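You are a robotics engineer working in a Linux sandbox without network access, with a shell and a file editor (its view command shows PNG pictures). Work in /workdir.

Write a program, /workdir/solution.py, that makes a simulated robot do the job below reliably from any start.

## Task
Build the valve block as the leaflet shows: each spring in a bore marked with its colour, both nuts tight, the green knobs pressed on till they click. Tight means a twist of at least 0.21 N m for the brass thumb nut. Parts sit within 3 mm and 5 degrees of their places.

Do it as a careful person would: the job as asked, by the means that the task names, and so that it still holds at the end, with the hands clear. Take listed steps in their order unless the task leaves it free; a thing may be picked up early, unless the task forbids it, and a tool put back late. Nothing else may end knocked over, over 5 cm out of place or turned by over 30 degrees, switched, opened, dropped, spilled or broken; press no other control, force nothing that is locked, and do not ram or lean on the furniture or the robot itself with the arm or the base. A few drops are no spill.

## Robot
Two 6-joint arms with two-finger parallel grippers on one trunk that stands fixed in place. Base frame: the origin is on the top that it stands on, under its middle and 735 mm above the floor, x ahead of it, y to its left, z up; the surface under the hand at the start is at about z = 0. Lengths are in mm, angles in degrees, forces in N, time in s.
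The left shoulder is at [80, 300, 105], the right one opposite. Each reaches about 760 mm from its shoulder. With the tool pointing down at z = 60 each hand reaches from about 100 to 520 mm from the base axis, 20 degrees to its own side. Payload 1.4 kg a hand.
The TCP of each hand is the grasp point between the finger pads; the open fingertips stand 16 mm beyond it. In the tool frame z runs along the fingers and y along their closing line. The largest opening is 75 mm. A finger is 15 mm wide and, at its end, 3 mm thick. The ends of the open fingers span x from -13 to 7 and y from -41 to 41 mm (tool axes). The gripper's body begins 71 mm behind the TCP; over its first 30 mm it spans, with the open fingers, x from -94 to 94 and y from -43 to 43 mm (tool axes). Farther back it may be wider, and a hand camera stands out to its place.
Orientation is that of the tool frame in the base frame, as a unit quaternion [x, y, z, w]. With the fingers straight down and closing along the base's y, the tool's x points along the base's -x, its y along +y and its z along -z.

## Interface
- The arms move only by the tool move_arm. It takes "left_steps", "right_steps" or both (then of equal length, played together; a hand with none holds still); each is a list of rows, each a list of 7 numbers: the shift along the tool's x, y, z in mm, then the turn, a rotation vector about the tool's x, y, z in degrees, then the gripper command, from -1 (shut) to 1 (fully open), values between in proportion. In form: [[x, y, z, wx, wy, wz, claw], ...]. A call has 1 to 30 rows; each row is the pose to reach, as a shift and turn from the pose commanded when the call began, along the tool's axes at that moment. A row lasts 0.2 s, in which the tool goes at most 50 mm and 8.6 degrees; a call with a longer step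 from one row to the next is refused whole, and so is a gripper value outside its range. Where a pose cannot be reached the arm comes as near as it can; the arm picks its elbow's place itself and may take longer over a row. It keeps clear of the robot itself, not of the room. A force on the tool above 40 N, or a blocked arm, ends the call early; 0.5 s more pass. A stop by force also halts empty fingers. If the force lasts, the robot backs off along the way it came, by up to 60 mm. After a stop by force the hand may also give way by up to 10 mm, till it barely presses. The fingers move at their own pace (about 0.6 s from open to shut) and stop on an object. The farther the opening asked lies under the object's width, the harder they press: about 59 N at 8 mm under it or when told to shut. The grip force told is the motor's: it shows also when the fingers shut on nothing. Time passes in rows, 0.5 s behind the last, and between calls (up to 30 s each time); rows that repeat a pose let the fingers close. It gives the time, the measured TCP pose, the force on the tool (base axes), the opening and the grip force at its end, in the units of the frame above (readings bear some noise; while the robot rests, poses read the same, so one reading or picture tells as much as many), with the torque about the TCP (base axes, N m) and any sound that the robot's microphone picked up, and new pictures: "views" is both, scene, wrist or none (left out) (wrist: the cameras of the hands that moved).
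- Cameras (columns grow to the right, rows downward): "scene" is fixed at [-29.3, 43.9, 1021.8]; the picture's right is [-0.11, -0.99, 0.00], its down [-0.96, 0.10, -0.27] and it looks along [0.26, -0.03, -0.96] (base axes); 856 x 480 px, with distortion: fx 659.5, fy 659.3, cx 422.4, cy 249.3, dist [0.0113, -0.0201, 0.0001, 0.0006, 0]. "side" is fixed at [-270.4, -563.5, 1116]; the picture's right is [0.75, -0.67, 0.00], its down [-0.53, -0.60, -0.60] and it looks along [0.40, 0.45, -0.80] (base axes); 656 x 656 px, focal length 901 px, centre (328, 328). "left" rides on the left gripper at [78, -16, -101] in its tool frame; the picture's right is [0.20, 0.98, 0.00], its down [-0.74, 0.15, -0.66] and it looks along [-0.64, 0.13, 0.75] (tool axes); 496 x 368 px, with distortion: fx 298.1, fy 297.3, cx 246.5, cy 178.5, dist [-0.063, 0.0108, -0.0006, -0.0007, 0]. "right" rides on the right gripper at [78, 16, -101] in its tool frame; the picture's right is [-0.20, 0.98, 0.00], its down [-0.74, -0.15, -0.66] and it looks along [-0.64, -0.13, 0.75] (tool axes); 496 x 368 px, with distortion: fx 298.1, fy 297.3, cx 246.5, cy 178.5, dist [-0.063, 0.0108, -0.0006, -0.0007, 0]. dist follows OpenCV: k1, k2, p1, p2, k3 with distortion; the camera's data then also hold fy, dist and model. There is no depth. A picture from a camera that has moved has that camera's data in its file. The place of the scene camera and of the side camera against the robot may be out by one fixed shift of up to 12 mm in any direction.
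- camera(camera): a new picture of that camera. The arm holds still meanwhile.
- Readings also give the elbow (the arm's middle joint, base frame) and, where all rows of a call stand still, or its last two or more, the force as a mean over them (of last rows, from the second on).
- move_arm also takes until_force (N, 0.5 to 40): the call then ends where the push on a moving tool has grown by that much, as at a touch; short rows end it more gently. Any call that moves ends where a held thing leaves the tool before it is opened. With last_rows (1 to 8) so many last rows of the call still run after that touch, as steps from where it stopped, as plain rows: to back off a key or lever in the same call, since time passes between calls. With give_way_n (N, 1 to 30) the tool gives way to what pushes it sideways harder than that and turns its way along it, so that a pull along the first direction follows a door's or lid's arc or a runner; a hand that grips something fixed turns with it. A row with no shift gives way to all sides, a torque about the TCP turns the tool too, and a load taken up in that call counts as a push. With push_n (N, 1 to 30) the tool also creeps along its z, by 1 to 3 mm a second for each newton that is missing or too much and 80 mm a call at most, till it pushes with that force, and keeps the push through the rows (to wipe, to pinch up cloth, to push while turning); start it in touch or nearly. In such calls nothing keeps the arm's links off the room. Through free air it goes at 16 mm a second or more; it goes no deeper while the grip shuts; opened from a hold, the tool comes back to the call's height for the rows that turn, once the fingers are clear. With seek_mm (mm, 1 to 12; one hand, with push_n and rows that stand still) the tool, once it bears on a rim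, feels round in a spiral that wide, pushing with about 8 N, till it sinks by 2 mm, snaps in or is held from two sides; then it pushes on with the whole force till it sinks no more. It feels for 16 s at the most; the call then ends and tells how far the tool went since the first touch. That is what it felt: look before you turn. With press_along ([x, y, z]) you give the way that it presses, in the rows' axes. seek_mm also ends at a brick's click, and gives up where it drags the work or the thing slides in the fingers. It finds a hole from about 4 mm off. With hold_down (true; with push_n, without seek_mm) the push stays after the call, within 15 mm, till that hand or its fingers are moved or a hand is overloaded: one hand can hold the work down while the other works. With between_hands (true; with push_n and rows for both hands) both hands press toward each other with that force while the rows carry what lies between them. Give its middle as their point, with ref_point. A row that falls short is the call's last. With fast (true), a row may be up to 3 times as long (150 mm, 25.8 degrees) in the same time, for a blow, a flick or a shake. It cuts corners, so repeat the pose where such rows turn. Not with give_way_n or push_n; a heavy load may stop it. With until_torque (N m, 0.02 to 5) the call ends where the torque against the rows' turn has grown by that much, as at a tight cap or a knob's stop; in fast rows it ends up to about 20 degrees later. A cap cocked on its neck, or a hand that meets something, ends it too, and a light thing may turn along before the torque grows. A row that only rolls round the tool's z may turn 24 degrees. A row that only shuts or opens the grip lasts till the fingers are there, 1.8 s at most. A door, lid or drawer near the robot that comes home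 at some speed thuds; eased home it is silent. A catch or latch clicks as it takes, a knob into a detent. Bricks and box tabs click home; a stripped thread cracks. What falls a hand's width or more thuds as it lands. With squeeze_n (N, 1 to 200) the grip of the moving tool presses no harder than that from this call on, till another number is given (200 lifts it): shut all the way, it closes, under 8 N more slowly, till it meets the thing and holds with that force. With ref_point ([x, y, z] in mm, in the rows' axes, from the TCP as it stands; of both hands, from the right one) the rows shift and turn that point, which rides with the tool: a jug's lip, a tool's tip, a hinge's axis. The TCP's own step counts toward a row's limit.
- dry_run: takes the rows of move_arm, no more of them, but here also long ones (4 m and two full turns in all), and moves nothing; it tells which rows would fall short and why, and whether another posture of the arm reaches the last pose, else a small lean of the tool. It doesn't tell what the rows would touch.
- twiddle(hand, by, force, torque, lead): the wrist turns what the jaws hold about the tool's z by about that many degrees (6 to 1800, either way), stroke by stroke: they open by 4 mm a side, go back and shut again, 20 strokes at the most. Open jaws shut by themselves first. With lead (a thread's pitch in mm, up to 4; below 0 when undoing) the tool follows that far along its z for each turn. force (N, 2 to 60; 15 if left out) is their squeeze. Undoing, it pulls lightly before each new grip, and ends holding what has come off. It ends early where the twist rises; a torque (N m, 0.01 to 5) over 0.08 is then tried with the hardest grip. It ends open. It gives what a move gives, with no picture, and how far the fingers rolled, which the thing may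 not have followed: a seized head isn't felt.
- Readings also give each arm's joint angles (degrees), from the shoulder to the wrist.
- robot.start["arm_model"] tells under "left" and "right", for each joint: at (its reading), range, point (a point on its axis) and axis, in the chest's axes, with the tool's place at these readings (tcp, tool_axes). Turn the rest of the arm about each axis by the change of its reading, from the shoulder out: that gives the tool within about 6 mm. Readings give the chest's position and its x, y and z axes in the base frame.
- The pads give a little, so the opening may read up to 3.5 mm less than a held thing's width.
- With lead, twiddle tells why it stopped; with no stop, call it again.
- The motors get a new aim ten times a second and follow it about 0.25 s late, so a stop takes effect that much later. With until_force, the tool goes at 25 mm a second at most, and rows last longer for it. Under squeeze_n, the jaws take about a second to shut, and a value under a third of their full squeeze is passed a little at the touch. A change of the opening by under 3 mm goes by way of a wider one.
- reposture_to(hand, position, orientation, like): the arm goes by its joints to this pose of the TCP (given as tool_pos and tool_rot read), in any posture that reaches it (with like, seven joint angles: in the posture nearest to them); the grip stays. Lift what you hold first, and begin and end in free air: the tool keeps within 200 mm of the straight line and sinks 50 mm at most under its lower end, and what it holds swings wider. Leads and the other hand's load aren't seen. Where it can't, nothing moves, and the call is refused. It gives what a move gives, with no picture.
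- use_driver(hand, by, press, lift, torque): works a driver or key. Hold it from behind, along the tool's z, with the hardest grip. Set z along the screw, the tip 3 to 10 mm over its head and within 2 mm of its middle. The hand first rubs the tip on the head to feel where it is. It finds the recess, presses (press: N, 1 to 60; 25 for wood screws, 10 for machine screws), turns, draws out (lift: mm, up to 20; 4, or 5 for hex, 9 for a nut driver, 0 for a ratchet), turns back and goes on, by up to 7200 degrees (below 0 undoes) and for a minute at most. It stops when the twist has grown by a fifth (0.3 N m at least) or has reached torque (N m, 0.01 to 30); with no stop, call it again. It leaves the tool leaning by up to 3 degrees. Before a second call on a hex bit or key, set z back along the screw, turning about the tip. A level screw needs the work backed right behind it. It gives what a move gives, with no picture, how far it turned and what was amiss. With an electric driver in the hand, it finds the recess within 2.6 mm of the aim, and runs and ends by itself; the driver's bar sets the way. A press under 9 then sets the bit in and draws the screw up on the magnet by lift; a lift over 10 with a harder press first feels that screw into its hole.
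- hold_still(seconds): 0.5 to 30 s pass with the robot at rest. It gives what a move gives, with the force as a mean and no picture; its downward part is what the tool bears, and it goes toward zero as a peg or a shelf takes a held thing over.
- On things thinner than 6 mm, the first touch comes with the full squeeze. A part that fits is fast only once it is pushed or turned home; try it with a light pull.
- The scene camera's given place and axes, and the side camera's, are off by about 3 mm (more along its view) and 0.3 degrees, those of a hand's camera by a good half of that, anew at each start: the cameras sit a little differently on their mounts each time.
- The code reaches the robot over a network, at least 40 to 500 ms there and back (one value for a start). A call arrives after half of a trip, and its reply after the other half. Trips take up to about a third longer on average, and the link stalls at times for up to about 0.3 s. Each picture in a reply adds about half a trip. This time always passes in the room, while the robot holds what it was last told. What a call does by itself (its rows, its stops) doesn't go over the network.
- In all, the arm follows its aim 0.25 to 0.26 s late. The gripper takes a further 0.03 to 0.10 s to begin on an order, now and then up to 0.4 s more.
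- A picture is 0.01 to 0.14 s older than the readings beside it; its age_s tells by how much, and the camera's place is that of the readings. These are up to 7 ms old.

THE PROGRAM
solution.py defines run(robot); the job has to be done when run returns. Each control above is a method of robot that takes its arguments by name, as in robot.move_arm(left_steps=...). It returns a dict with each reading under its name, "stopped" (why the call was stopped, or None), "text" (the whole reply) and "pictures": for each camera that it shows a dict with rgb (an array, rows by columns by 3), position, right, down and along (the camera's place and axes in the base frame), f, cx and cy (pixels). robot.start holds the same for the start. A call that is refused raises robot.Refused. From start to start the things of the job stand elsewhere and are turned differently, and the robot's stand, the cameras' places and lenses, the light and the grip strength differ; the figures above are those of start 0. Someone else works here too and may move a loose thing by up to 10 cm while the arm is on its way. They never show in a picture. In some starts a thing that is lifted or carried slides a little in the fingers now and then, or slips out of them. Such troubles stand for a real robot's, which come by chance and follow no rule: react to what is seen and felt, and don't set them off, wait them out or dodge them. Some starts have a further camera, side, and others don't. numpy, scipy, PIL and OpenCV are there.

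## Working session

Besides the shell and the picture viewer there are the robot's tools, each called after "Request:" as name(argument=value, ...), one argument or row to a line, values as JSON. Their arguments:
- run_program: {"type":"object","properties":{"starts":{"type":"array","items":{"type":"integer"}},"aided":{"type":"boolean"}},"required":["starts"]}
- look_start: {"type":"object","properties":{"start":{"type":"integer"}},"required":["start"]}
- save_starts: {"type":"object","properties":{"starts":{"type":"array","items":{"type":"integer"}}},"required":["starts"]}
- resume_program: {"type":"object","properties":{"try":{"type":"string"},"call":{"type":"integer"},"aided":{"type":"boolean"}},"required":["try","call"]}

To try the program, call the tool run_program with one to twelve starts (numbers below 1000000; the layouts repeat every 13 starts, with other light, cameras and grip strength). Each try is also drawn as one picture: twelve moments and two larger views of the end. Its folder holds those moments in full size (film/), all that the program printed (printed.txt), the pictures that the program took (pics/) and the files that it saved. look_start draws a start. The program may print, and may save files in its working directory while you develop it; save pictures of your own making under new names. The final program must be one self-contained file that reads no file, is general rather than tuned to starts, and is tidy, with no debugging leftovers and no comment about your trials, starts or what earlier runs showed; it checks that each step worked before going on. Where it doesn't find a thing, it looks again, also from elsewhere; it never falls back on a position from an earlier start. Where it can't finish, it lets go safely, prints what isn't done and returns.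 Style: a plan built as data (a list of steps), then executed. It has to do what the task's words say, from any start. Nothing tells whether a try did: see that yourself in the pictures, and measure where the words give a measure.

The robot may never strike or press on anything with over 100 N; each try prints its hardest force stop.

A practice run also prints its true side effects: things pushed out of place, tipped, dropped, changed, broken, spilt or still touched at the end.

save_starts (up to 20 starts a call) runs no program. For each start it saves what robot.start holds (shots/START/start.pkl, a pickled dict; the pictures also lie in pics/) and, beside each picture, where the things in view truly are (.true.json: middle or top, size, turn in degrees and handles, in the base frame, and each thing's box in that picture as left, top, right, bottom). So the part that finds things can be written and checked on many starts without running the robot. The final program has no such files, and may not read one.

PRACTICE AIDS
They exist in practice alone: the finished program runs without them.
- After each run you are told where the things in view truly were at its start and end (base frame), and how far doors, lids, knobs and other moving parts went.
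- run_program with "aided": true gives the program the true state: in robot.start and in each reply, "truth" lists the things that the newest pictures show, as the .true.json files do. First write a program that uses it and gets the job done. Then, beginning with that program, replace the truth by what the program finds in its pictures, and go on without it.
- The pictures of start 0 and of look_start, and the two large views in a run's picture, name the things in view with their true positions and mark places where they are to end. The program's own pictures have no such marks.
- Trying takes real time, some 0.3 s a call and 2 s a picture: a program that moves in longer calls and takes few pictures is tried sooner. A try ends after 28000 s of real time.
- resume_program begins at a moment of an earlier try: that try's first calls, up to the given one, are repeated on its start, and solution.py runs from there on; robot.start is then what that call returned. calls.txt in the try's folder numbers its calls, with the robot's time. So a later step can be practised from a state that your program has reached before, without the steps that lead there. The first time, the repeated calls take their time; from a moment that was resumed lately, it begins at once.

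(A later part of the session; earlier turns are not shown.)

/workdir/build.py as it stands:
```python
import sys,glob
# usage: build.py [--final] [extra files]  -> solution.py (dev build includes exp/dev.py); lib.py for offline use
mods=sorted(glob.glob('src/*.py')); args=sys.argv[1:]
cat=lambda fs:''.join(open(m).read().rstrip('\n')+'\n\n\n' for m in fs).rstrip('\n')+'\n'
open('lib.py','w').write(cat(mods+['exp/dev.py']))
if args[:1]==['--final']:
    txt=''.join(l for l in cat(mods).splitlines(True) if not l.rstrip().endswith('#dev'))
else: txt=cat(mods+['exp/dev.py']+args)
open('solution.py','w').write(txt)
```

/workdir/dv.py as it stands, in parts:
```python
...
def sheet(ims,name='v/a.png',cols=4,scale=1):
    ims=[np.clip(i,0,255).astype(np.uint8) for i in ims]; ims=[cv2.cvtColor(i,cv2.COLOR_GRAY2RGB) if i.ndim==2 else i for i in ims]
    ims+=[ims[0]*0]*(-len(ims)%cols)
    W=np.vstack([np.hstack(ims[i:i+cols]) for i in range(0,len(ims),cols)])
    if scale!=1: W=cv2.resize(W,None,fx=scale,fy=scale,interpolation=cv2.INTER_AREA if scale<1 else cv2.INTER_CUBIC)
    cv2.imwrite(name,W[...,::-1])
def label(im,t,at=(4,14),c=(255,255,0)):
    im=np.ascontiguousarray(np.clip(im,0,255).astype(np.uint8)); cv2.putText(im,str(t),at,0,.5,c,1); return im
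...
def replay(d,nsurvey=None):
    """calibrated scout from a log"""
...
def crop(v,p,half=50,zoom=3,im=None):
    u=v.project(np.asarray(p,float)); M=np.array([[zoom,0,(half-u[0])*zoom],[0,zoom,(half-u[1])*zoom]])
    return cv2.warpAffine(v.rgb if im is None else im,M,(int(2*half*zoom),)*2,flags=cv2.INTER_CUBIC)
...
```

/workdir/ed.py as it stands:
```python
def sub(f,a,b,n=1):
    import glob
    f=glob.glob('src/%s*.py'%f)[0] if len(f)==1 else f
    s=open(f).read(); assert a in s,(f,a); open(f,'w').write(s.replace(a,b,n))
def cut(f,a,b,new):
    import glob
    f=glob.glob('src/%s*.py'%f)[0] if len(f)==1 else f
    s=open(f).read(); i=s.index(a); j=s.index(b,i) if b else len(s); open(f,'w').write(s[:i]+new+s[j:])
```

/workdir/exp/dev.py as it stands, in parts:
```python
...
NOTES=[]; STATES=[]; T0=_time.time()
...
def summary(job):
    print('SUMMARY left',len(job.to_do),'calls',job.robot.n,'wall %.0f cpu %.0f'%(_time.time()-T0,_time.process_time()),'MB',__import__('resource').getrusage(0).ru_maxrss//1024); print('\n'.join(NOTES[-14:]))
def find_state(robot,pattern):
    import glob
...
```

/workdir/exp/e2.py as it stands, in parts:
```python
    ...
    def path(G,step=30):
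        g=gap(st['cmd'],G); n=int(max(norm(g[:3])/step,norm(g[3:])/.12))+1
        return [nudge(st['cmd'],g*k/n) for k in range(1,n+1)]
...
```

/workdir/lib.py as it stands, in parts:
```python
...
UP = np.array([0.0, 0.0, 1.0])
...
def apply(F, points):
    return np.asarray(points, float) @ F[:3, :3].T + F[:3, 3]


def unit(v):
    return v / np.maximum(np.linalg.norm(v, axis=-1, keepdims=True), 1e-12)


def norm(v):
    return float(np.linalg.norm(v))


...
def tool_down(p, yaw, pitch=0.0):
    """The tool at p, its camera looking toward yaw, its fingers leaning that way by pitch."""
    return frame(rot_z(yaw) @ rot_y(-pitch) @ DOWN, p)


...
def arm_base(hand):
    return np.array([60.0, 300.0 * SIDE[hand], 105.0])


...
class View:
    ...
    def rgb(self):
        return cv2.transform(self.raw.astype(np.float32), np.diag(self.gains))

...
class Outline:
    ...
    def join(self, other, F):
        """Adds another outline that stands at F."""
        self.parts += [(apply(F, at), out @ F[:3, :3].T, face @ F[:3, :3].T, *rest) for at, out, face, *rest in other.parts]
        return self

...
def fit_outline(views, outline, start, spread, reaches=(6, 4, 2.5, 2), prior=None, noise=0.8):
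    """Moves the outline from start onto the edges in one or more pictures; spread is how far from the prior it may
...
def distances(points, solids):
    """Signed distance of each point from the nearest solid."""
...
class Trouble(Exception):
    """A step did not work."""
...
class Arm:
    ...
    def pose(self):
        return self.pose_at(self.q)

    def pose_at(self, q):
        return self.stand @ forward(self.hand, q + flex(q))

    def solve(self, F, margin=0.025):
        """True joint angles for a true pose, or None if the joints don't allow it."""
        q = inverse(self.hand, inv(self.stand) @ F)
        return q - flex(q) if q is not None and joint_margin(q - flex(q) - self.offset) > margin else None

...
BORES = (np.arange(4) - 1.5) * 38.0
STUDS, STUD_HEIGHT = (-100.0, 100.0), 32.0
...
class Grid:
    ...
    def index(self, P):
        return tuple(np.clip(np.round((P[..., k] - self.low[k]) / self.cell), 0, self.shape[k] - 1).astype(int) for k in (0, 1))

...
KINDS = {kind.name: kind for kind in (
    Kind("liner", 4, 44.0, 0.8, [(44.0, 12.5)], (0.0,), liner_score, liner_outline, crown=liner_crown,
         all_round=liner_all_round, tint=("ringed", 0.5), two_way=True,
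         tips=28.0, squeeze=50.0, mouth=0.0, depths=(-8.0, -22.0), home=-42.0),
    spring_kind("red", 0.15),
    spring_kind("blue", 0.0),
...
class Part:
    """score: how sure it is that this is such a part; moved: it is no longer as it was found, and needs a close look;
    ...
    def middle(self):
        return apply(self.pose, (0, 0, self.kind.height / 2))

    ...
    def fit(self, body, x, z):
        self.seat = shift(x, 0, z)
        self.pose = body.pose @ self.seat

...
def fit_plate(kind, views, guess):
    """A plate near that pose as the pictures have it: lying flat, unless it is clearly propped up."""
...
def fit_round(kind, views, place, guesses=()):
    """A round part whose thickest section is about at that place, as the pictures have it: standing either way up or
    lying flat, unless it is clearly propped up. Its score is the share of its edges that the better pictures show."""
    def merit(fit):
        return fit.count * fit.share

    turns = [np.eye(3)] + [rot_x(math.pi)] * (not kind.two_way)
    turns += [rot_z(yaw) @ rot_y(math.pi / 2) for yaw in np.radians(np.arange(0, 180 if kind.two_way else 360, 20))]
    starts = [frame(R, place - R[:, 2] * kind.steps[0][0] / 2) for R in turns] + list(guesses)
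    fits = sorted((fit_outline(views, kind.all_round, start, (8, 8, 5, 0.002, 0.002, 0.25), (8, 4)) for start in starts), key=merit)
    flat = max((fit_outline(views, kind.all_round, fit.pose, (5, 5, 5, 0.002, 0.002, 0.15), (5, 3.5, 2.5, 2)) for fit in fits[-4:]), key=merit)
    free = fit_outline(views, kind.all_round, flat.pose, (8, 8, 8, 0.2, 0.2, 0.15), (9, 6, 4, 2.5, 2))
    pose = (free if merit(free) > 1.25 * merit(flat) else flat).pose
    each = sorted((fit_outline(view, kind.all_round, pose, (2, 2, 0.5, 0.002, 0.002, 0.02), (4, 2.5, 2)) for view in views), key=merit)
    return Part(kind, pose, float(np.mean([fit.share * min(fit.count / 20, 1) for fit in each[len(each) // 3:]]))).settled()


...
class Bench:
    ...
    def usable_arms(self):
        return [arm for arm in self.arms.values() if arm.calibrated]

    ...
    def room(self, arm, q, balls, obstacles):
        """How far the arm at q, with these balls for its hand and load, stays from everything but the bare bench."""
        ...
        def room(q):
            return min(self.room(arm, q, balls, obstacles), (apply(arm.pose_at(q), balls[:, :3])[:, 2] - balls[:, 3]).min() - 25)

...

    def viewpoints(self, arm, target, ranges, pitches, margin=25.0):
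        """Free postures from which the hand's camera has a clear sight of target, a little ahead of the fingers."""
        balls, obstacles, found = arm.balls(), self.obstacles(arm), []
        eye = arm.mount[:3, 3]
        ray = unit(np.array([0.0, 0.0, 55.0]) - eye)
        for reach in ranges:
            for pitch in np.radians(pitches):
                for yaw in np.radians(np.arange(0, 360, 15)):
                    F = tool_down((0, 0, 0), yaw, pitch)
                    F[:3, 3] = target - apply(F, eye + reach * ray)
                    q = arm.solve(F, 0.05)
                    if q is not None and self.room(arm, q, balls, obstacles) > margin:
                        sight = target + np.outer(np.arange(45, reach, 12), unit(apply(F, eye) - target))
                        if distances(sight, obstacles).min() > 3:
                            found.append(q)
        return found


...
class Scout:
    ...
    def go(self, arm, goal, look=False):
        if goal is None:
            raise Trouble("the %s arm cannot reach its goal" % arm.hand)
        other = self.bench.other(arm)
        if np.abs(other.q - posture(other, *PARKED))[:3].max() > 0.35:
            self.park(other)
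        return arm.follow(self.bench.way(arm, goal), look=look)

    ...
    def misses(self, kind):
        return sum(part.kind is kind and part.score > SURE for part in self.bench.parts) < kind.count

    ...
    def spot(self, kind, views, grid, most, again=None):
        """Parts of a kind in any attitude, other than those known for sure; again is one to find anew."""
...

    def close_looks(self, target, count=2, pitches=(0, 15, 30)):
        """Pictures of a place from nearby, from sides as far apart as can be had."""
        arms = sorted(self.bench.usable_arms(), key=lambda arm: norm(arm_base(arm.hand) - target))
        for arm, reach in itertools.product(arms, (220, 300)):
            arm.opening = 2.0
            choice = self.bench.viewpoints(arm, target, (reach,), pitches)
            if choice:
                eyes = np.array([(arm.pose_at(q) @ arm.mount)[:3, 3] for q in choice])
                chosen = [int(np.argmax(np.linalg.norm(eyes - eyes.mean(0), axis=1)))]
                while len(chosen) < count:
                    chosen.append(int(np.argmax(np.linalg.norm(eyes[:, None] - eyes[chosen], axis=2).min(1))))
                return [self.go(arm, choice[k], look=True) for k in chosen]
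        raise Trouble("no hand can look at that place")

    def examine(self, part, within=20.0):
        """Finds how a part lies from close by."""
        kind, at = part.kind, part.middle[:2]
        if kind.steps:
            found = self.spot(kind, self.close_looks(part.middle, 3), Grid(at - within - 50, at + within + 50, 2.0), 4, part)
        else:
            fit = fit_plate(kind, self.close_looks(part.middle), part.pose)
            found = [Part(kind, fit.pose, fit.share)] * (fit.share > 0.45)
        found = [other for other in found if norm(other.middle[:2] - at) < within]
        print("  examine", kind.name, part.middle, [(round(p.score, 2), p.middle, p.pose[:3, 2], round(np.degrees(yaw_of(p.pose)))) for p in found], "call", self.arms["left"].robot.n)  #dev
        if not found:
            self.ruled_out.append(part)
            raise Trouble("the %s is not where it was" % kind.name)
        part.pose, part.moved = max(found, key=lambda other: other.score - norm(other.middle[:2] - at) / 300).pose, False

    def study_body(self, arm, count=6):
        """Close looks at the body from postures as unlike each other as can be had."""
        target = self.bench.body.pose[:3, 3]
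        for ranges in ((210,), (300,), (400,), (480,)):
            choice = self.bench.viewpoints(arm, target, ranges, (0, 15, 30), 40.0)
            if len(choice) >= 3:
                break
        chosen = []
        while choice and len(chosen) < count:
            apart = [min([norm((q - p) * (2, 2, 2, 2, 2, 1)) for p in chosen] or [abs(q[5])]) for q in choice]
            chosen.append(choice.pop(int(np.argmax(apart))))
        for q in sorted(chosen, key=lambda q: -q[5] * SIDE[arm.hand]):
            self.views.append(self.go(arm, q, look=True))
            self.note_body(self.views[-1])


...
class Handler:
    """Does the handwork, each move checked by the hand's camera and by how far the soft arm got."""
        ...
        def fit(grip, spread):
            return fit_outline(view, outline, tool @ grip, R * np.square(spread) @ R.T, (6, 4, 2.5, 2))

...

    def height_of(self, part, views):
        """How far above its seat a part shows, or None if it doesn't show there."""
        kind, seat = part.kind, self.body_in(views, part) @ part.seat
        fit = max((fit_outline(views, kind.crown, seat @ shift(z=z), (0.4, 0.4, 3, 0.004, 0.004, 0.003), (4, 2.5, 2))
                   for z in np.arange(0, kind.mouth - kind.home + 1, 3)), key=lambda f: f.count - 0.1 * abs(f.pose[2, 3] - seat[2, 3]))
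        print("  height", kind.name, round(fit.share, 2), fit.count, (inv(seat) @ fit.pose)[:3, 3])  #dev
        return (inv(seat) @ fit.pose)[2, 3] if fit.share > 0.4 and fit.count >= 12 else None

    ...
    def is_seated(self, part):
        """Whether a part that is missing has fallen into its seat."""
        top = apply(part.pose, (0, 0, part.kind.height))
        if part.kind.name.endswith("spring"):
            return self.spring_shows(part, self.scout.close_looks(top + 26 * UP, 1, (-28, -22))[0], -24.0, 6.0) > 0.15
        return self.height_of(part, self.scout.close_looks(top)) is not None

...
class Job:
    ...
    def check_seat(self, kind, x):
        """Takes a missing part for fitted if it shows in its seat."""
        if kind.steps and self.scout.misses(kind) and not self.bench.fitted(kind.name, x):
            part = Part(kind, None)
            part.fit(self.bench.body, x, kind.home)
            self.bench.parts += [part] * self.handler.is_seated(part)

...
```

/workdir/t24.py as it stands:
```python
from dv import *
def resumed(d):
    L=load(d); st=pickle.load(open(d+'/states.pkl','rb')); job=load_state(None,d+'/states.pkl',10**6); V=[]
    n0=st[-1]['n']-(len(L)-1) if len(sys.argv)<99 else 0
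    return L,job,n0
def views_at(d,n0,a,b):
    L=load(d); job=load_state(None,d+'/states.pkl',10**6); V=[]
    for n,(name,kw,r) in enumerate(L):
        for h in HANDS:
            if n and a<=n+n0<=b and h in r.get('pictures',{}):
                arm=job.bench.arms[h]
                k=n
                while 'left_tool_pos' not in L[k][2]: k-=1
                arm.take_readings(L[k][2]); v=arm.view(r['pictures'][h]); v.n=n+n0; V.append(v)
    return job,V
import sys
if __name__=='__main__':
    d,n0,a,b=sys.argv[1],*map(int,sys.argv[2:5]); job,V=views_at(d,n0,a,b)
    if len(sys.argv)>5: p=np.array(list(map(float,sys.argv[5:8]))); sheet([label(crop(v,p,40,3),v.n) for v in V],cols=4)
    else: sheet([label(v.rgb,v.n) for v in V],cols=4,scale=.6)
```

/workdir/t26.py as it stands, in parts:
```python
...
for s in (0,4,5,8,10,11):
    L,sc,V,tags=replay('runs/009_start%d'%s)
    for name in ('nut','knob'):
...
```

Request:
resume_program(
  try="025_start59",
  call=192,
)

```text
start 59: the program ran to its end; ended at 1402 s after 189 calls; force stops 0; side effects: none; picture: runs/027_start59/film.png
truly, at the start (base frame, mm): valve liner middle [123.0, 69.0, 22.0], turned 95.0 degrees; valve spring middle [296.0, -311.0, 29.0], turned -85.0 degrees; valve spool middle [344.0, -267.0, 37.0], turned -85.0 degrees; valve liner middle [319.0, -119.0, 22.0], turned -150.0 degrees; valve spring middle [293.0, -272.0, 29.0], turned -85.0 degrees; valve spool middle [348.0, -307.0, 37.0], turned -85.0 degrees; valve liner middle [260.0, 163.0, 22.0], turned -165.0 degrees; valve spring middle [299.0, -351.0, 29.0], turned -85.0 degrees; valve spool middle [351.0, -347.0, 37.0], turned -85.0 degrees; valve liner middle [209.0, 287.0, 22.0], turned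 26.0 degrees; valve spring middle [302.0, -391.0, 29.0], turned -85.0 degrees; valve spool middle [354.0, -387.0, 37.0], turned -85.0 degrees; fibre gasket middle [346.0, 199.0, 15.0], turned -98.0 degrees; valve cover middle [428.0, -30.0, 14.0], turned 95.0 degrees; spool knob middle [441.0, -146.0, 8.0], turned -100.0 degrees; spool knob middle [129.0, -178.0, 8.0], turned -24.0 degrees
truly, at the end (base frame, mm): valve liner middle [326.0, -60.0, 22.0], turned 74.0 degrees; valve spring middle [296.0, -311.0, 29.0], turned -85.0 degrees; valve spool middle [344.0, -267.0, 37.0], turned -85.0 degrees; valve liner middle [320.0, -115.0, 22.0], turned -152.0 degrees; valve spring middle [292.0, -272.0, 29.0], turned -85.0 degrees; valve spool middle [347.0, -307.0, 37.0], turned -85.0 degrees; valve liner middle [260.0, 163.0, 22.0], turned -165.0 degrees; valve spring middle [299.0, -351.0, 29.0], turned -85.0 degrees; valve spool middle [191.0, -159.0, 32.0], turned -165.0 degrees; valve liner middle [209.0, 287.0, 22.0], turned 26.0 degrees; valve spring middle [190.0, -101.0, 9.0], turned -128.0 degrees; valve spool middle [354.0, -387.0, 37.0], turned -85.0 degrees; fibre gasket middle [346.0, 199.0, 15.0], turned -98.0 degrees; valve cover middle [428.0, -30.0, 14.0], turned 95.0 degrees; spool knob middle [441.0, -146.0, 8.0], turned -100.0 degrees; spool knob middle [129.0, -178.0, 8.0], turned -24.0 degrees
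4
  examine spool [ 190.35 -159.15   31.5 ] [(0.99, array([ 191.07, -159.54,   31.51]), array([-0.,  0.,  1.]), 0)] call 334
  examine nut [ 382. -286.    8.] [(0.72, array([ 381.99, -286.21,    8.  ]), array([ 0., -0.,  1.]), -2)] call 341
  examine knob [ 294.  -234.     7.5] [(0.89, array([ 293.74, -234.09,    7.5 ]), array([ 0.,  0., -1.]), -1)] call 346
## relay knob [ 293.74 -234.09    7.5 ] [ 0.  0. -1.] -> [164.31  -4.77  12.85] [ 0.76  0.64 -0.14] call 346
  pick knob left merit 0.02 score 0.98 [ 293.74 -234.09   15.  ] tilt 42 yaw -1 gape 31 call 346
  sight knob 0.65 44 [-1.53  0.39  0.04] [-0.01 -0.01 -0.  ]
  width 20.7 55.6 [-0.46 -0.63 -1.51]
  grip 0.5 24 [-0.36 -0.05 -0.07] [ 0.   -0.09 -0.  ] w 20.7 | slid 0.6 29 [-1.43 -0.15  1.47] -0.7
  grip 0.57 27 [ 0.17 -0.12  0.07] [ 0.    0.05 -0.  ] w 20.7 | slid 0.61 30 [ 0.53 -0.11 -0.12] -0.8
  examine knob [169.71   0.78  11.  ] [(0.86, array([167.02,   0.53,  11.  ]), array([ 0.76,  0.66, -0.  ]), -157)] call 363
## relay knob [167.02   0.53  11.  ] [ 0.76  0.66 -0.  ] -> [148.29 -60.62   2.46] [0.23 0.08 0.97] call 363
  pick knob left merit 0.42 score 1.00 [161.35  -4.39  11.  ] tilt 54 yaw -157 gape 40 call 363
  sight knob 1.0 52 [-0.7  -1.02 -0.22] [ 0.   -0.   -0.68]
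  width 20.6 55.2 [ 0.44 -0.61 -0.33]
  grip 0.8 24 [-1.65 -0.1  -0.32] [-0.    0.04 -0.  ] w 20.6 | slid 0.83 25 [-0.76 -0.21 -1.06] 3.3
  grip 0.8 24 [ 0.36 -0.06  0.  ] [-0.   -0.06 -0.  ] w 20.6 | slid 0.83 25 [-0.21 -0.    0.41] -2.2
  examine knob [150.07 -60.34   7.5 ] [(0.99, array([150.06, -60.61,   7.5 ]), array([0., 0., 1.]), 21)] call 378
SUMMARY left 20 calls 381 wall 1075 cpu 116 MB 270
stock 6 4 2 7 1 1 2 4
relay liner [82.64 64.05 12.5 ] [-0.94  0.34  0.  ] -> [333.82 -60.    45.34] [-0.17 -0.   -0.98] call 254
TROUBLE liner the liner is not where it was call 269
relay red spring [ 375.35 -127.75    7.  ] [0.95 0.32 0.  ] -> [186.92 -48.46   6.47] [0.34 0.94 0.  ] call 275
relay red spring [190.78 -39.9    7.  ] [0.32 0.95 0.  ] -> [ 190.63 -101.09   18.73] [-0.07  0.12 -0.99] call 288
relay spool [ 470.83 -174.55    7.59] [ 0.97 -0.25  0.  ] -> [159.23 -69.6    7.25] [0.34 0.94 0.  ] call 306
relay spool [172.15 -40.88   7.49] [ 0.34  0.94 -0.  ] -> [ 189.97 -159.99    0.01] [ 0. -0.  1.] call 319
relay knob [ 293.74 -234.09    7.5 ] [ 0.  0. -1.] -> [164.31  -4.77  12.85] [ 0.76  0.64 -0.14] call 346
relay knob [167.02   0.53  11.  ] [ 0.76  0.66 -0.  ] -> [148.29 -60.62   2.46] [0.23 0.08 0.97] call 363
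```

Request:
resume_program(
  try="025_start57",
  call=180,
)

```text
start 57: the program ran to its end; ended at 1170 s after 148 calls; force stops 0; side effects: none; picture: runs/028_start57/film.png
truly, at the start (base frame, mm): valve liner middle [173.0, -152.0, 22.0], turned 137.0 degrees; valve spring middle [252.0, -412.0, 29.0], turned -105.0 degrees; valve spool middle [313.0, -387.0, 37.0], turned -105.0 degrees; valve liner middle [404.0, -118.0, 22.0], turned -130.0 degrees; valve spring middle [263.0, -373.0, 29.0], turned -105.0 degrees; valve spool middle [303.0, -426.0, 37.0], turned -105.0 degrees; valve liner middle [188.0, -38.0, 22.0], turned -126.0 degrees; valve spring middle [242.0, -451.0, 29.0], turned -105.0 degrees; valve spool middle [292.0, -464.0, 37.0], turned -105.0 degrees; valve liner middle [247.0, 139.0, 22.0], turned 95.0 degrees; valve spring middle [232.0, -489.0, 29.0], turned -105.0 degrees; valve spool middle [282.0, -503.0, 37.0], turned -105.0 degrees; fibre gasket middle [343.0, 43.0, 15.0], turned -84.0 degrees; valve cover middle [112.0, 39.0, 6.0], turned 88.0 degrees; spool knob middle [406.0, -473.0, 8.0], turned 165.0 degrees; spool knob middle [204.0, -224.0, 8.0], turned 15.0 degrees
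truly, at the end (base frame, mm): valve liner middle [173.0, -152.0, 22.0], turned 137.0 degrees; valve spring middle [252.0, -412.0, 29.0], turned -105.0 degrees; valve spool middle [314.0, -303.0, 32.0], turned -93.0 degrees; valve liner middle [403.0, -119.0, 22.0], turned -130.0 degrees; valve spring middle [423.0, -155.0, 7.0], turned -68.0 degrees; valve spool middle [303.0, -426.0, 37.0], turned -105.0 degrees; valve liner middle [368.0, -181.0, 22.0], turned 59.0 degrees; valve spring middle [242.0, -451.0, 29.0], turned -105.0 degrees; valve spool middle [292.0, -464.0, 37.0], turned -105.0 degrees; valve liner middle [247.0, 139.0, 22.0], turned 95.0 degrees; valve spring middle [232.0, -489.0, 29.0], turned -105.0 degrees; valve spool middle [282.0, -503.0, 37.0], turned -105.0 degrees; fibre gasket middle [343.0, 45.0, 15.0], turned -83.0 degrees; valve cover middle [112.0, 39.0, 6.0], turned 88.0 degrees; spool knob middle [327.0, -219.0, 8.0], turned 108.0 degrees; spool knob middle [204.0, -224.0, 8.0], turned 15.0 degrees
0.85 53 [-0.7  -0.21  0.31] -1.3
## stopped stopped in row 8 (left hand): the held thing left the tool; the commanded pose is now the measured one call 287
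## TROUBLE nut the nut slipped out of the left hand call 289
  examine knob [ 190.  -318.     7.5] [(0.92, array([ 190.48, -314.81,   11.  ]), array([0.34, 0.94, 0.  ]), 73)] call 296
## relay knob [ 190.48 -314.81   11.  ] [0.34 0.94 0.  ] -> [ 392.57 -247.05   10.16] [-0.34  0.94  0.  ] call 296
  pick knob right merit 0.02 score 0.95 [ 187.91 -321.86   11.  ] tilt 60 yaw 73 gape 31 call 296
  sight knob 0.57 20 [ 0.11 -0.38  0.  ] [ 0.   -0.   -0.36]
  width 20.7 49.7 [ 0.33 -0.01  3.4 ]
  grip 0.41 11 [ 0.46 -0.    0.12] [ 0.   -0.01 -0.  ] w 20.7 | slid 0.94 30 [ 1.67  0.05 -0.11] 4.9
  grip 0.85 28 [ 0.09 -0.05 -0.12] [ 0.    0.12 -0.  ] w 20.7 | slid 0.94 31 [-1.53 -0.01  2.39] 1.5
  examine knob [ 389.56 -238.06   11.  ] [(0.88, array([ 386.31, -242.18,   11.  ]), array([-0.43,  0.9 , -0.  ]), -61)] call 310
## relay knob [ 386.31 -242.18   11.  ] [-0.43  0.9  -0.  ] -> [ 330.91 -221.57    2.46] [-0.12  0.21  0.97] call 310
  pick knob right merit 0.48 score 1.00 [ 389.51 -248.96   11.  ] tilt 54 yaw -61 gape 40 call 310
  sight knob 0.56 29 [-0.07 -0.03  0.04] [0.   0.   0.36]
  width 20.5 50.0 [ 0.35 -0.16  1.35]
  grip 0.43 13 [-0.75  0.07  0.01] [0.   0.04 0.  ] w 20.5 | slid 0.77 23 [-1.63  0.01  1.83] 1.6
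  grip 0.73 22 [ 0.75 -0.    0.12] [-0.   -0.02 -0.  ] w 20.5 | slid 0.87 27 [ 1.4  -0.14  4.15] 13.8
  examine knob [ 328.43 -219.94    7.5 ] [(0.83, array([ 327.31, -219.89,    7.5 ]), array([-0., -0.,  1.]), 118)] call 326
SUMMARY left 20 calls 328 wall 886 cpu 92 MB 267
stock 6 2 2 6 1 1 3 4
relay liner [262.72 -46.23  12.5 ] [ 0.72  0.69 -0.  ] -> [ 370. -180.    0.] [-0. -0.  1.] call 243
relay blue spring [ 422.19 -162.89   12.65] [ 0.78  0.6  -0.2 ] -> [ 329.32 -218.82   18.77] [ 0.08 -0.13 -0.99] call 266
TROUBLE blue spring the blue spring lies otherwise than it seemed call 270
relay nut [338.43 -89.66   8.01] [-0.  0. -1.] -> [ 162.29 -101.36   15.54] [ 0.96  0.17 -0.21] call 279
stopped stopped in row 8 (left hand): the held thing left the tool; the commanded pose is now the measured one call 287
TROUBLE nut the nut slipped out of the left hand call 289
relay knob [ 190.48 -314.81   11.  ] [0.34 0.94 0.  ] -> [ 392.57 -247.05   10.16] [-0.34  0.94  0.  ] call 296
relay knob [ 386.31 -242.18   11.  ] [-0.43  0.9  -0.  ] -> [ 330.91 -221.57    2.46] [-0.12  0.21  0.97] call 310
```

```bash
cd /workdir && grep -v "^  spot" runs/028_start57/printed.txt | cut -c1-200 | sed -n 14,40p; echo; grep -v "^  spot" runs/027_start59/printed.txt | cut -c1-200 | sed -n 14,23p; sed -n 283,288p runs/028_start57/calls.txt | cut -c1-260; python3 - <<'EOF'
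from t24 import *
job,V=views_at('runs/027_start59',192,264,269); ims=[label(crop(v,(326,-60,22),60,2),v.n) for v in V][-4:]
job,V=views_at('runs/028_start57',180,258,270); ims+=[label(crop(v,(423,-157,8),60,2),v.n) for v in V][-7:]
job,V=views_at('runs/028_start57',180,280,288); ims+=[label(cv2.resize(v.rgb[60:,94:402],(240,240)),v.n) for v in V]
sheet(ims,cols=5)
EOF
```

```text
  examine liner [262.01 -46.55  12.72] [(0.88, array([262.72, -46.23,  12.5 ]), array([ 0.72,  0.69, -0.  ]), -137)] call 243
## relay liner [262.72 -46.23  12.5 ] [ 0.72  0.69 -0.  ] -> [ 370. -180.    0.] [-0. -0.  1.] call 243
  pick liner left merit 0.55 score 0.79 [246.78 -61.39  12.51] tilt 48 yaw -137 gape 43 call 243
  sight liner 0.7 72 [-2.27  0.59 -0.04] [ 0.01 -0.01 -1.1 ]
  width 23.8 49.7 [-0.95 -0.41 -2.41]
  grip 0.44 28 [1.15 0.04 0.39] [ 0.01 -0.26  0.  ] w 23.8 | slid 0.61 41 [-0.36  0.03 -0.38] -2.8
  grip 0.52 34 [ 0.    0.01 -0.09] [0.01 0.11 0.  ] w 23.8 | slid 0.53 35 [ 0.46 -0.02 -0.35] 0.5
  examine liner [ 369.6 -181.    22. ] [(0.62, array([ 369.06, -182.73,   22.01]), array([0., 0., 1.]), 0)] call 260
  examine blue spring [ 423.95 -155.18    8.63] [(0.89, array([ 422.19, -162.89,   12.65]), array([ 0.78,  0.6 , -0.2 ]), -140)] call 266
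## relay blue spring [ 422.19 -162.89   12.65] [ 0.78  0.6  -0.2 ] -> [ 329.32 -218.82   18.77] [ 0.08 -0.13 -0.99] call 266
  pick blue spring right merit 0.55 score 0.86 [ 415.2  -168.28   14.41] tilt 49 yaw -140 gape 32 call 266
  sight blue spring 0.12 5 [-2.07 -0.28 -0.05] [-0.    0.    0.04]
  examine blue spring [ 422.19 -162.89   12.65] [(0.75, array([ 424.04, -156.37,    7.36]), array([ 0.89,  0.46, -0.04]), -132)] call 270
## TROUBLE blue spring the blue spring lies otherwise than it seemed call 270
  examine spool [ 315.1  -303.2    31.51] [(0.93, array([ 313.91, -303.86,   31.51]), array([ 0., -0.,  1.]), -5)] call 275
  examine nut [336. -92.   8.] [(0.89, array([338.43, -89.66,   8.01]), array([-0.,  0., -1.]), -9)] call 279
## relay nut [338.43 -89.66   8.01] [-0.  0. -1.] -> [ 162.29 -101.36   15.54] [ 0.96  0.17 -0.21] call 279
  pick nut left merit 0.09 score 0.78 [338.44 -89.66  16.01] tilt 36 yaw -9 gape 45 call 279
  sight nut 0.51 36 [-1.46  0.88 -0.02] [ 0.  0. -0.]
  width 26.7 39.9 [ 0.82  0.78 -1.39]
  grip 0.85 53 [-0.44 -0.22 -0.08] [ 0.01 -0.08 -0.  ] w 26.7 | slid 0.85 53 [-0.7  -0.21  0.31] -1.3
## stopped stopped in row 8 (left hand): the held thing left the tool; the commanded pose is now the measured one call 287
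## TROUBLE nut the nut slipped out of the left hand call 289
  examine knob [ 190.  -318.     7.5] [(0.92, array([ 190.48, -314.81,   11.  ]), array([0.34, 0.94, 0.  ]), 73)] call 296
## relay knob [ 190.48 -314.81   11.  ] [0.34 0.94 0.  ] -> [ 392.57 -247.05   10.16] [-0.34  0.94  0.  ] call 296
  pick knob right merit 0.02 score 0.95 [ 187.91 -321.86   11.  ] tilt 60 yaw 73 gape 31 call 296
  sight knob 0.57 20 [ 0.11 -0.38  0.  ] [ 0.   -0.   -0.36]

  examine liner [82.32 63.6  12.5 ] [(0.87, array([82.64, 64.05, 12.5 ]), array([-0.94,  0.34,  0.  ]), 174)] call 254
## relay liner [82.64 64.05 12.5 ] [-0.94  0.34  0.  ] -> [333.82 -60.    45.34] [-0.17 -0.   -0.98] call 254
  pick liner left merit 0.42 score 0.64 [103.32  56.55  12.5 ] tilt 66 yaw 174 gape 43 call 254
  sight liner 0.56 47 [-0.4  -1.37 -0.02] [ 0.    0.   -0.67]
  width 23.5 55.4 [-0.67  0.36  0.43]
  grip 0.63 41 [-0.26  0.01  0.04] [ 0.    0.04 -0.  ] w 23.5 | slid 0.65 43 [-0.27 -0.02  0.69] 1.5
  grip 0.41 27 [ 0.41 -0.01  0.26] [-0.   -0.04  0.  ] w 23.5 | slid 0.39 26 [1.02 0.04 0.96] 3.9
  examine liner [330.2  -59.99  22.  ] [] call 269
## TROUBLE liner the liner is not where it was call 269
  examine red spring [ 374.2  -129.21    7.  ] [(0.88, array([ 375.35, -127.75,    7.  ]), array([0.95, 0.32, 0.  ]), 25)] call 275
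283 1011.4 s move_arm
284 1012.6 s move_arm
285 1014.0 s move_arm
286 1015.7 s move_arm
287 1018.9 s move_arm
288 1019.7 s reposture_to
```

View /workdir/v/a.png

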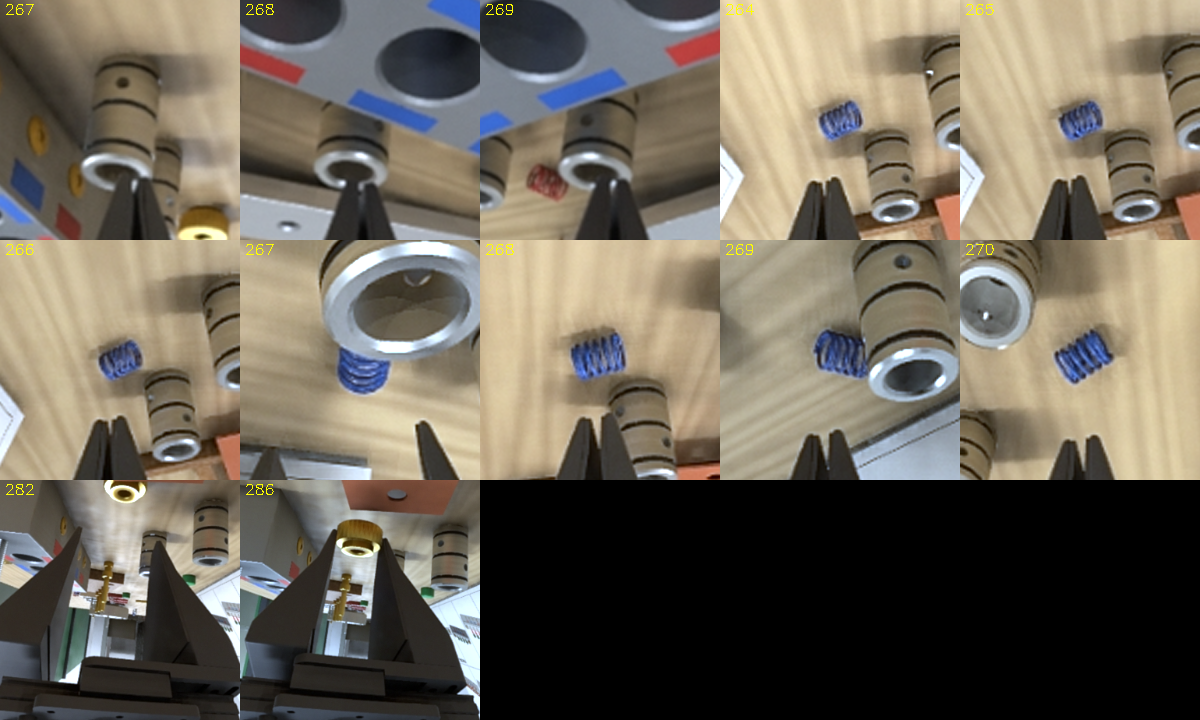

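```bash
cd /workdir && for d in runs/021_* runs/022_*; do echo "$d picks $(grep -c '^  pick' $d/printed.txt) $(grep -n 'slipped\|^  pick' $d/printed.txt | grep -v '^[0-9]*:##' | awk '{ if ($0 ~ /slipped/) printf "X"; else printf "%s", substr($3,1,1) }') slid: $(grep '^  grip' $d/printed.txt | python3 -c "
import sys,re
out=[]
for l in sys.stdin:
    m=re.match(r'\s+grip (\S+) (\d+) .*slid (\S+) (\d+) \[(.*?)\]',l)
    if m and int(m[4])>1.25*int(m[2])+4 and float(m[3])>.4: out.append('%.0f'%sum(float(x)**2 for x in m[5].split())**.5)
print(' '.join(out))")"; done
```

```text
runs/021_start16 picks 21 llllrbbrsssscgcnnkkkk slid: 
runs/021_start28 picks 24 llllrbbbbrrrssssgcnnkkkk slid: 
runs/022_start39 picks 22 lllllrbbrsssscgcnnkkkk slid: 2
runs/022_start40 picks 24 llllrbbrsssscgcnnkkkkkkk slid: 4 5
runs/022_start42 picks 22 lllXllrbbrsssscgcnnkkkkX slid: 3
runs/022_start43 picks 22 lllllrbbrsssscgcnnkkkk slid: 9 10
runs/022_start44 picks 15 llllrbbrssssgcn slid: 
runs/022_start45 picks 22 lllllrbbrsssscgcnnkkkk slid: 
runs/022_start46 picks 20 llllrbbrssssgcnnkkkk slid: 2
runs/022_start47 picks 22 lllllrbbrssssgccnnkkkk slid: 4 5
runs/022_start48 picks 24 llllrbbrsssscgcnnkkkkkkk slid: 
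runs/022_start49 picks 7 lXlllXlllXX slid: 
runs/022_start50 picks 19 llllrbbrssssgcnnnnn slid: 1
runs/022_start51 picks 19 llllrbbrssssgcnnnnn slid: 
```

```bash
cd /workdir && for s in 42 49; do echo "== $s"; grep -n "slipped\|^  pick\|left the tool\|TROUBLE\|^  width" runs/022_start$s/printed.txt | cut -c1-170 | head -24; done; grep -n "left the tool\|slipped" runs/025_*/printed.txt | cut -c1-200; grep -h "^  pick\|^  width" runs/025_start63/printed.txt | cut -c1-120 | head -6
```

```text
== 42
14:  pick liner right merit 0.98 score 0.94 [ 358. -166.    0.] tilt 0 yaw 20 gape 43 call 55
16:  width 23.9 55.0 [ 0.3  -0.17 -1.36]
28:  pick liner left merit 0.76 score 0.87 [240. 326.   0.] tilt 16 yaw 20 gape 43 call 70
30:  width 23.6 54.8 [ 0.31 -0.32  0.97]
42:  pick liner left merit 0.83 score 0.83 [150. 168.   0.] tilt 8 yaw -60 gape 43 call 86
44:  width 23.6 55.3 [0.14 0.17 0.99]
45:put in the liner: the liner slipped out of the left hand
46:## TROUBLE call 91 liner 19.0: the liner slipped out of the left hand
47:## stopped stopped in row 1 (left hand): the held thing left the tool; the commanded pose is now the measured one call 92
48:put in the liner: the left arm was stopped: stopped in row 1 (left hand): the held thing left the tool; the commanded pose is now the measured one
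49:## TROUBLE call 93 liner 19.0: the left arm was stopped: stopped in row 1 (left hand): the held thing left the tool; the commanded pose is now the measured one
63:  pick liner left merit 0.83 score 0.81 [152. 168.   0.] tilt 8 yaw -60 gape 43 call 142
65:  width 23.9 55.4 [-0.45  0.04  0.03]
77:  pick liner right merit 0.90 score 0.62 [ 478. -140.    0.] tilt 0 yaw 130 gape 43 call 156
79:  width 23.8 54.8 [-1.62  1.18  1.98]
91:  pick red spring right merit 0.87 score 0.95 [ 340. -278.   20.] tilt 0 yaw 0 gape 32 call 175
93:  width 13.0 32.7 [-0.45  0.51  1.06]
104:  pick blue spring right merit 0.87 score 0.95 [ 340. -238.   20.] tilt 0 yaw 10 gape 32 call 189
106:  width 12.5 29.0 [-0.8  -0.91 -0.33]
117:  pick blue spring right merit 0.86 score 0.93 [ 338. -318.   20.] tilt 0 yaw 0 gape 32 call 201
119:  width 12.7 32.7 [-1.03 -0.6  -0.25]
130:  pick red spring right merit 0.86 score 0.95 [ 338. -358.   20.] tilt 0 yaw -10 gape 32 call 216
132:  width 12.3 30.5 [-0.56 -1.22 -0.62]
143:  pick spool right merit 0.98 score 0.92 [ 390. -320.    5.] tilt 0 yaw 0 gape 25 call 228
== 49
14:  pick liner left merit 0.99 score 0.94 [350. 266.   0.] tilt 0 yaw -10 gape 43 call 54
16:  width 24.0 46.8 [ 0.59  0.18 -0.54]
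18:## stopped stopped in row 10 (left hand): the held thing left the tool; the commanded pose is now the measured one call 59
19:put in the liner: the liner slipped out of the left hand
20:## TROUBLE call 60 liner -57.0: the liner slipped out of the left hand
34:  pick liner left merit 0.97 score 0.85 [160. 300.   0.] tilt 0 yaw 40 gape 43 call 108
36:  width 23.5 47.2 [-0.09  0.22 -1.04]
48:  pick liner left merit 0.99 score 0.84 [248. 666.   0.] tilt 0 yaw 70 gape 43 call 121
50:  width 24.0 46.1 [ 0.2  -0.32 -2.49]
62:  pick liner left merit 0.70 score 0.82 [520. 590.   0.] tilt 25 yaw 30 gape 43 call 132
64:  width 23.9 47.9 [-0.53  0.03  2.21]
67:## stopped stopped in row 11 (left hand): the held thing left the tool; the commanded pose is now the measured one call 140
68:put in the liner: the liner slipped out of the left hand
69:## TROUBLE call 141 liner 19.0: the liner slipped out of the left hand
83:  pick liner left merit 0.83 score 0.45 [ 220. -136.    0.] tilt 16 yaw -70 gape 43 call 189
87:## TROUBLE call 193 liner 19.0: the liner is not where it was
101:  pick liner left merit 0.91 score 0.30 [ 220. -138.    0.] tilt 8 yaw -60 gape 43 call 242
105:## TROUBLE call 246 liner 19.0: the liner is not where it was
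119:  pick liner left merit 0.68 score 0.70 [ 220. -176.    0.] tilt 16 yaw -120 gape 43 call 295
123:## TROUBLE call 299 liner 19.0: the liner is not where it was
1027:stopped stopped in row 10 (left hand): the held thing left the tool; the commanded pose is now the measured one call 59
1028:TROUBLE call 60 liner -57.0: the liner slipped out of the left hand
1031:stopped stopped in row 11 (left hand): the held thing left the tool; the commanded pose is now the measured one call 140
1032:TROUBLE call 141 liner 19.0: the liner slipped out of the left hand
runs/025_start63/printed.txt:44:## stopped stopped in row 6 (left hand): the held thing left the tool; the commanded pose is now the measured one call 124
runs/025_start63/printed.txt:45:## TROUBLE liner the liner slipped out of the left hand
runs/025_start63/printed.txt:57:stopped stopped in row 6 (left hand): the held thing left the tool; the commanded pose is now the measured one call 124
runs/025_start63/printed.txt:58:TROUBLE liner the liner slipped out of the left hand
  pick liner left merit 0.97 score 0.95 [336. 150.   0.] tilt 0 yaw -30 gape 43 call 71
  width 23.6 54.8 [0.21 0.38 0.59]
  pick red spring left merit 0.90 score 0.94 [ 234. -126.   20.] tilt 0 yaw -180 gape 32 call 81
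  width 13.0 32.3 [-0.81 -0.17 -0.94]
  pick spool left merit 0.83 score 0.87 [286. -86.   5.] tilt 8 yaw -60 gape 25 call 89
  width 6.7 46.4 [-0.06 -0.17  3.91]
```

```bash
cd /workdir && cat > /tmp/e3.py <<'EOF'
import sys; sys.path.insert(0,'/workdir')
from ed import *
cut('i','    def viewpoints(',None,'''    def viewpoints(self, arm, target, reach, pitches, margin=25.0, ahead=80.0):
        """Free postures from which the hand's camera sees target from that far, a little ahead of the fingers; each
        with how far its line of sight stays from other things."""
        balls, obstacles, found = arm.balls(), self.obstacles(arm), []
        others, eye = [s for s in obstacles if distances(target[None], [s])[0] > 3], arm.mount[:3, 3]
        for pitch, yaw in itertools.product(np.radians(pitches), np.radians(np.arange(0, 360, 15))):
            F = tool_down((0, 0, 0), yaw, pitch)
            F[:3, 3] = target - apply(F, eye + reach * unit(ahead * UP - eye))
            q = arm.solve(F, 0.05)
            if q is not None and self.room(arm, q, balls, obstacles) > margin:
                sight = target + np.outer(np.arange(33, reach, 12), unit(apply(F, eye) - target))
                if distances(sight[1:], obstacles).min() > 3:
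                    found.append((q, float(distances(sight, others).min())))
        return found
''')
cut('j','    def close_looks(','    def examine(','''    def close_looks(self, target, count=2, pitches=(0, 15, 30)):
        """Pictures of a place from nearby, with a clear sight and from sides as far apart as can be had."""
        arms, choice = sorted(self.bench.usable_arms(), key=lambda arm: norm(arm_base(arm.hand) - target)), []
        for (arm, handy), (reach, near) in itertools.product(zip(arms, (1.0, 0.6)), ((220, 1.0), (300, 0.75))):
            arm.opening = 2.0
            choice += [(arm, q, handy * near * np.clip(clear / 22, 0.2, 1)) for q, clear in self.bench.viewpoints(arm, target, reach, pitches)]
        if not choice:
            raise Trouble("no hand can look at that place")
        sides = unit(np.array([(arm.pose_at(q) @ arm.mount)[:3, 3] - target for arm, q, _ in choice]))
        merits = np.array([merit for _, _, merit in choice])
        chosen = [int(np.argmax(merits * (1 + 0.3 * np.linalg.norm(sides - merits @ sides / merits.sum(), axis=1))))]
        while len(chosen) < count:
            chosen.append(int(np.argmax(merits * np.linalg.norm(sides[:, None] - sides[chosen], axis=2).min(1).clip(0, 1))))
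        return [self.go(*choice[k][:2], look=True) for k in sorted(chosen, key=lambda k: arms.index(choice[k][0]))]

''')
cut('j','        for ranges in ((210,)','        chosen = []','''        for reach in (210, 300, 400, 480):
            choice = [q for q, _ in self.bench.viewpoints(arm, target, reach, (0, 15, 30), 40.0, 55.0)]
            if len(choice) >= 3:
                break
''')
sub('j','fit = fit_plate(kind, self.close_looks(part.middle), part.pose)','fit = fit_plate(kind, views, part.pose)')
sub('j','''        kind, at = part.kind, part.middle[:2]
        if kind.steps:
            found = self.spot(kind, self.close_looks(part.middle, 3), ''','''        kind, at, views = part.kind, part.middle[:2], self.close_looks(part.middle, 3)
        if kind.steps:
            found = self.spot(kind, views, ''')
sub('h','''    each = sorted((fit_outline(view, kind.all_round, pose, (2, 2, 0.5, 0.002, 0.002, 0.02), (4, 2.5, 2)) for view in views), key=merit)''',
'''    outline = kind.outline if kind.two_way and pose[2, 2] > 0.9 else kind.all_round
    each = sorted((fit_outline(view, outline, pose, (2, 2, 0.5, 0.002, 0.002, 0.02), (4, 2.5, 2)) for view in views), key=merit)''')
sub('m','if kind.steps and self.scout.misses(kind) and not','if self.scout.misses(kind) and not')
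EOF
python3 /tmp/e3.py && python3 build.py && cat > t27.py <<'EOF'
from dv import *
import io,contextlib,sys
# false alarms of height_of on empty seats
for s in (0,4,5,8,10,11):
    L,sc,V,tags=replay('runs/009_start%d'%s); b=sc.bench; H=Handler(sc)
    W=sorted(sc.views,key=lambda v:norm(v.pose[:3,3]-b.body.pose[:3,3]))[:6]; out=[]
    for name in ('liner','spool','gasket','cover','nut','knob'):
        k=KINDS[name]
        for x in (BORES if name in('liner','spool','knob') else STUDS if name=='nut' else [0.]):
            for pair in (W[0:2],W[2:4],W[4:6]):
                p=Part(k,None); p.fit(b.body,x,k.home); f=io.StringIO()
                with contextlib.redirect_stdout(f): h=H.height_of(p,pair)
                if h is not None: out.append(f.getvalue().splitlines()[-1].strip())
    print(s,[int(norm(v.pose[:3,3]-b.body.pose[:3,3])) for v in W],out)
EOF
python3 t27.py
```

```text
0 [208, 208, 209, 209, 212, 213] []
4 [209, 210, 210, 211, 212, 212] []
5 [209, 209, 210, 210, 211, 211] ['height cover 0.45 32 [-0.02 -1.1  -0.56]']
8 [206, 207, 208, 208, 209, 211] ['height liner 0.54 22 [ 0.12  0.29 28.61]', 'height cover 0.43 35 [ 0.    0.86 -8.25]']
10 [207, 208, 209, 211, 211, 212] []
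11 [204, 207, 209, 209, 210, 211] []
```

```bash
cd /workdir && python3 - <<'EOF'
from ed import *
sub('l','def height_of(self, part, views):','def height_of(self, part, views, share=0.4):')
sub('l','if fit.share > 0.4 and fit.count >= 12 else None','if fit.share > share and fit.count >= 12 else None')
sub('l','return self.height_of(part, self.scout.close_looks(top)) is not None','return self.height_of(part, self.scout.close_looks(top, 3), 0.58) is not None')
sub('exp/dev.py',"print('\\n'.join(NOTES[-14:]))","print('\\n'.join(n[:110] for n in NOTES[-10:]))")
EOF
python3 build.py && cp -r src old/src_029; df -h /workdir | tail -1
```

```text
/dev/vda        252G  7.8G   74G  10% /
```

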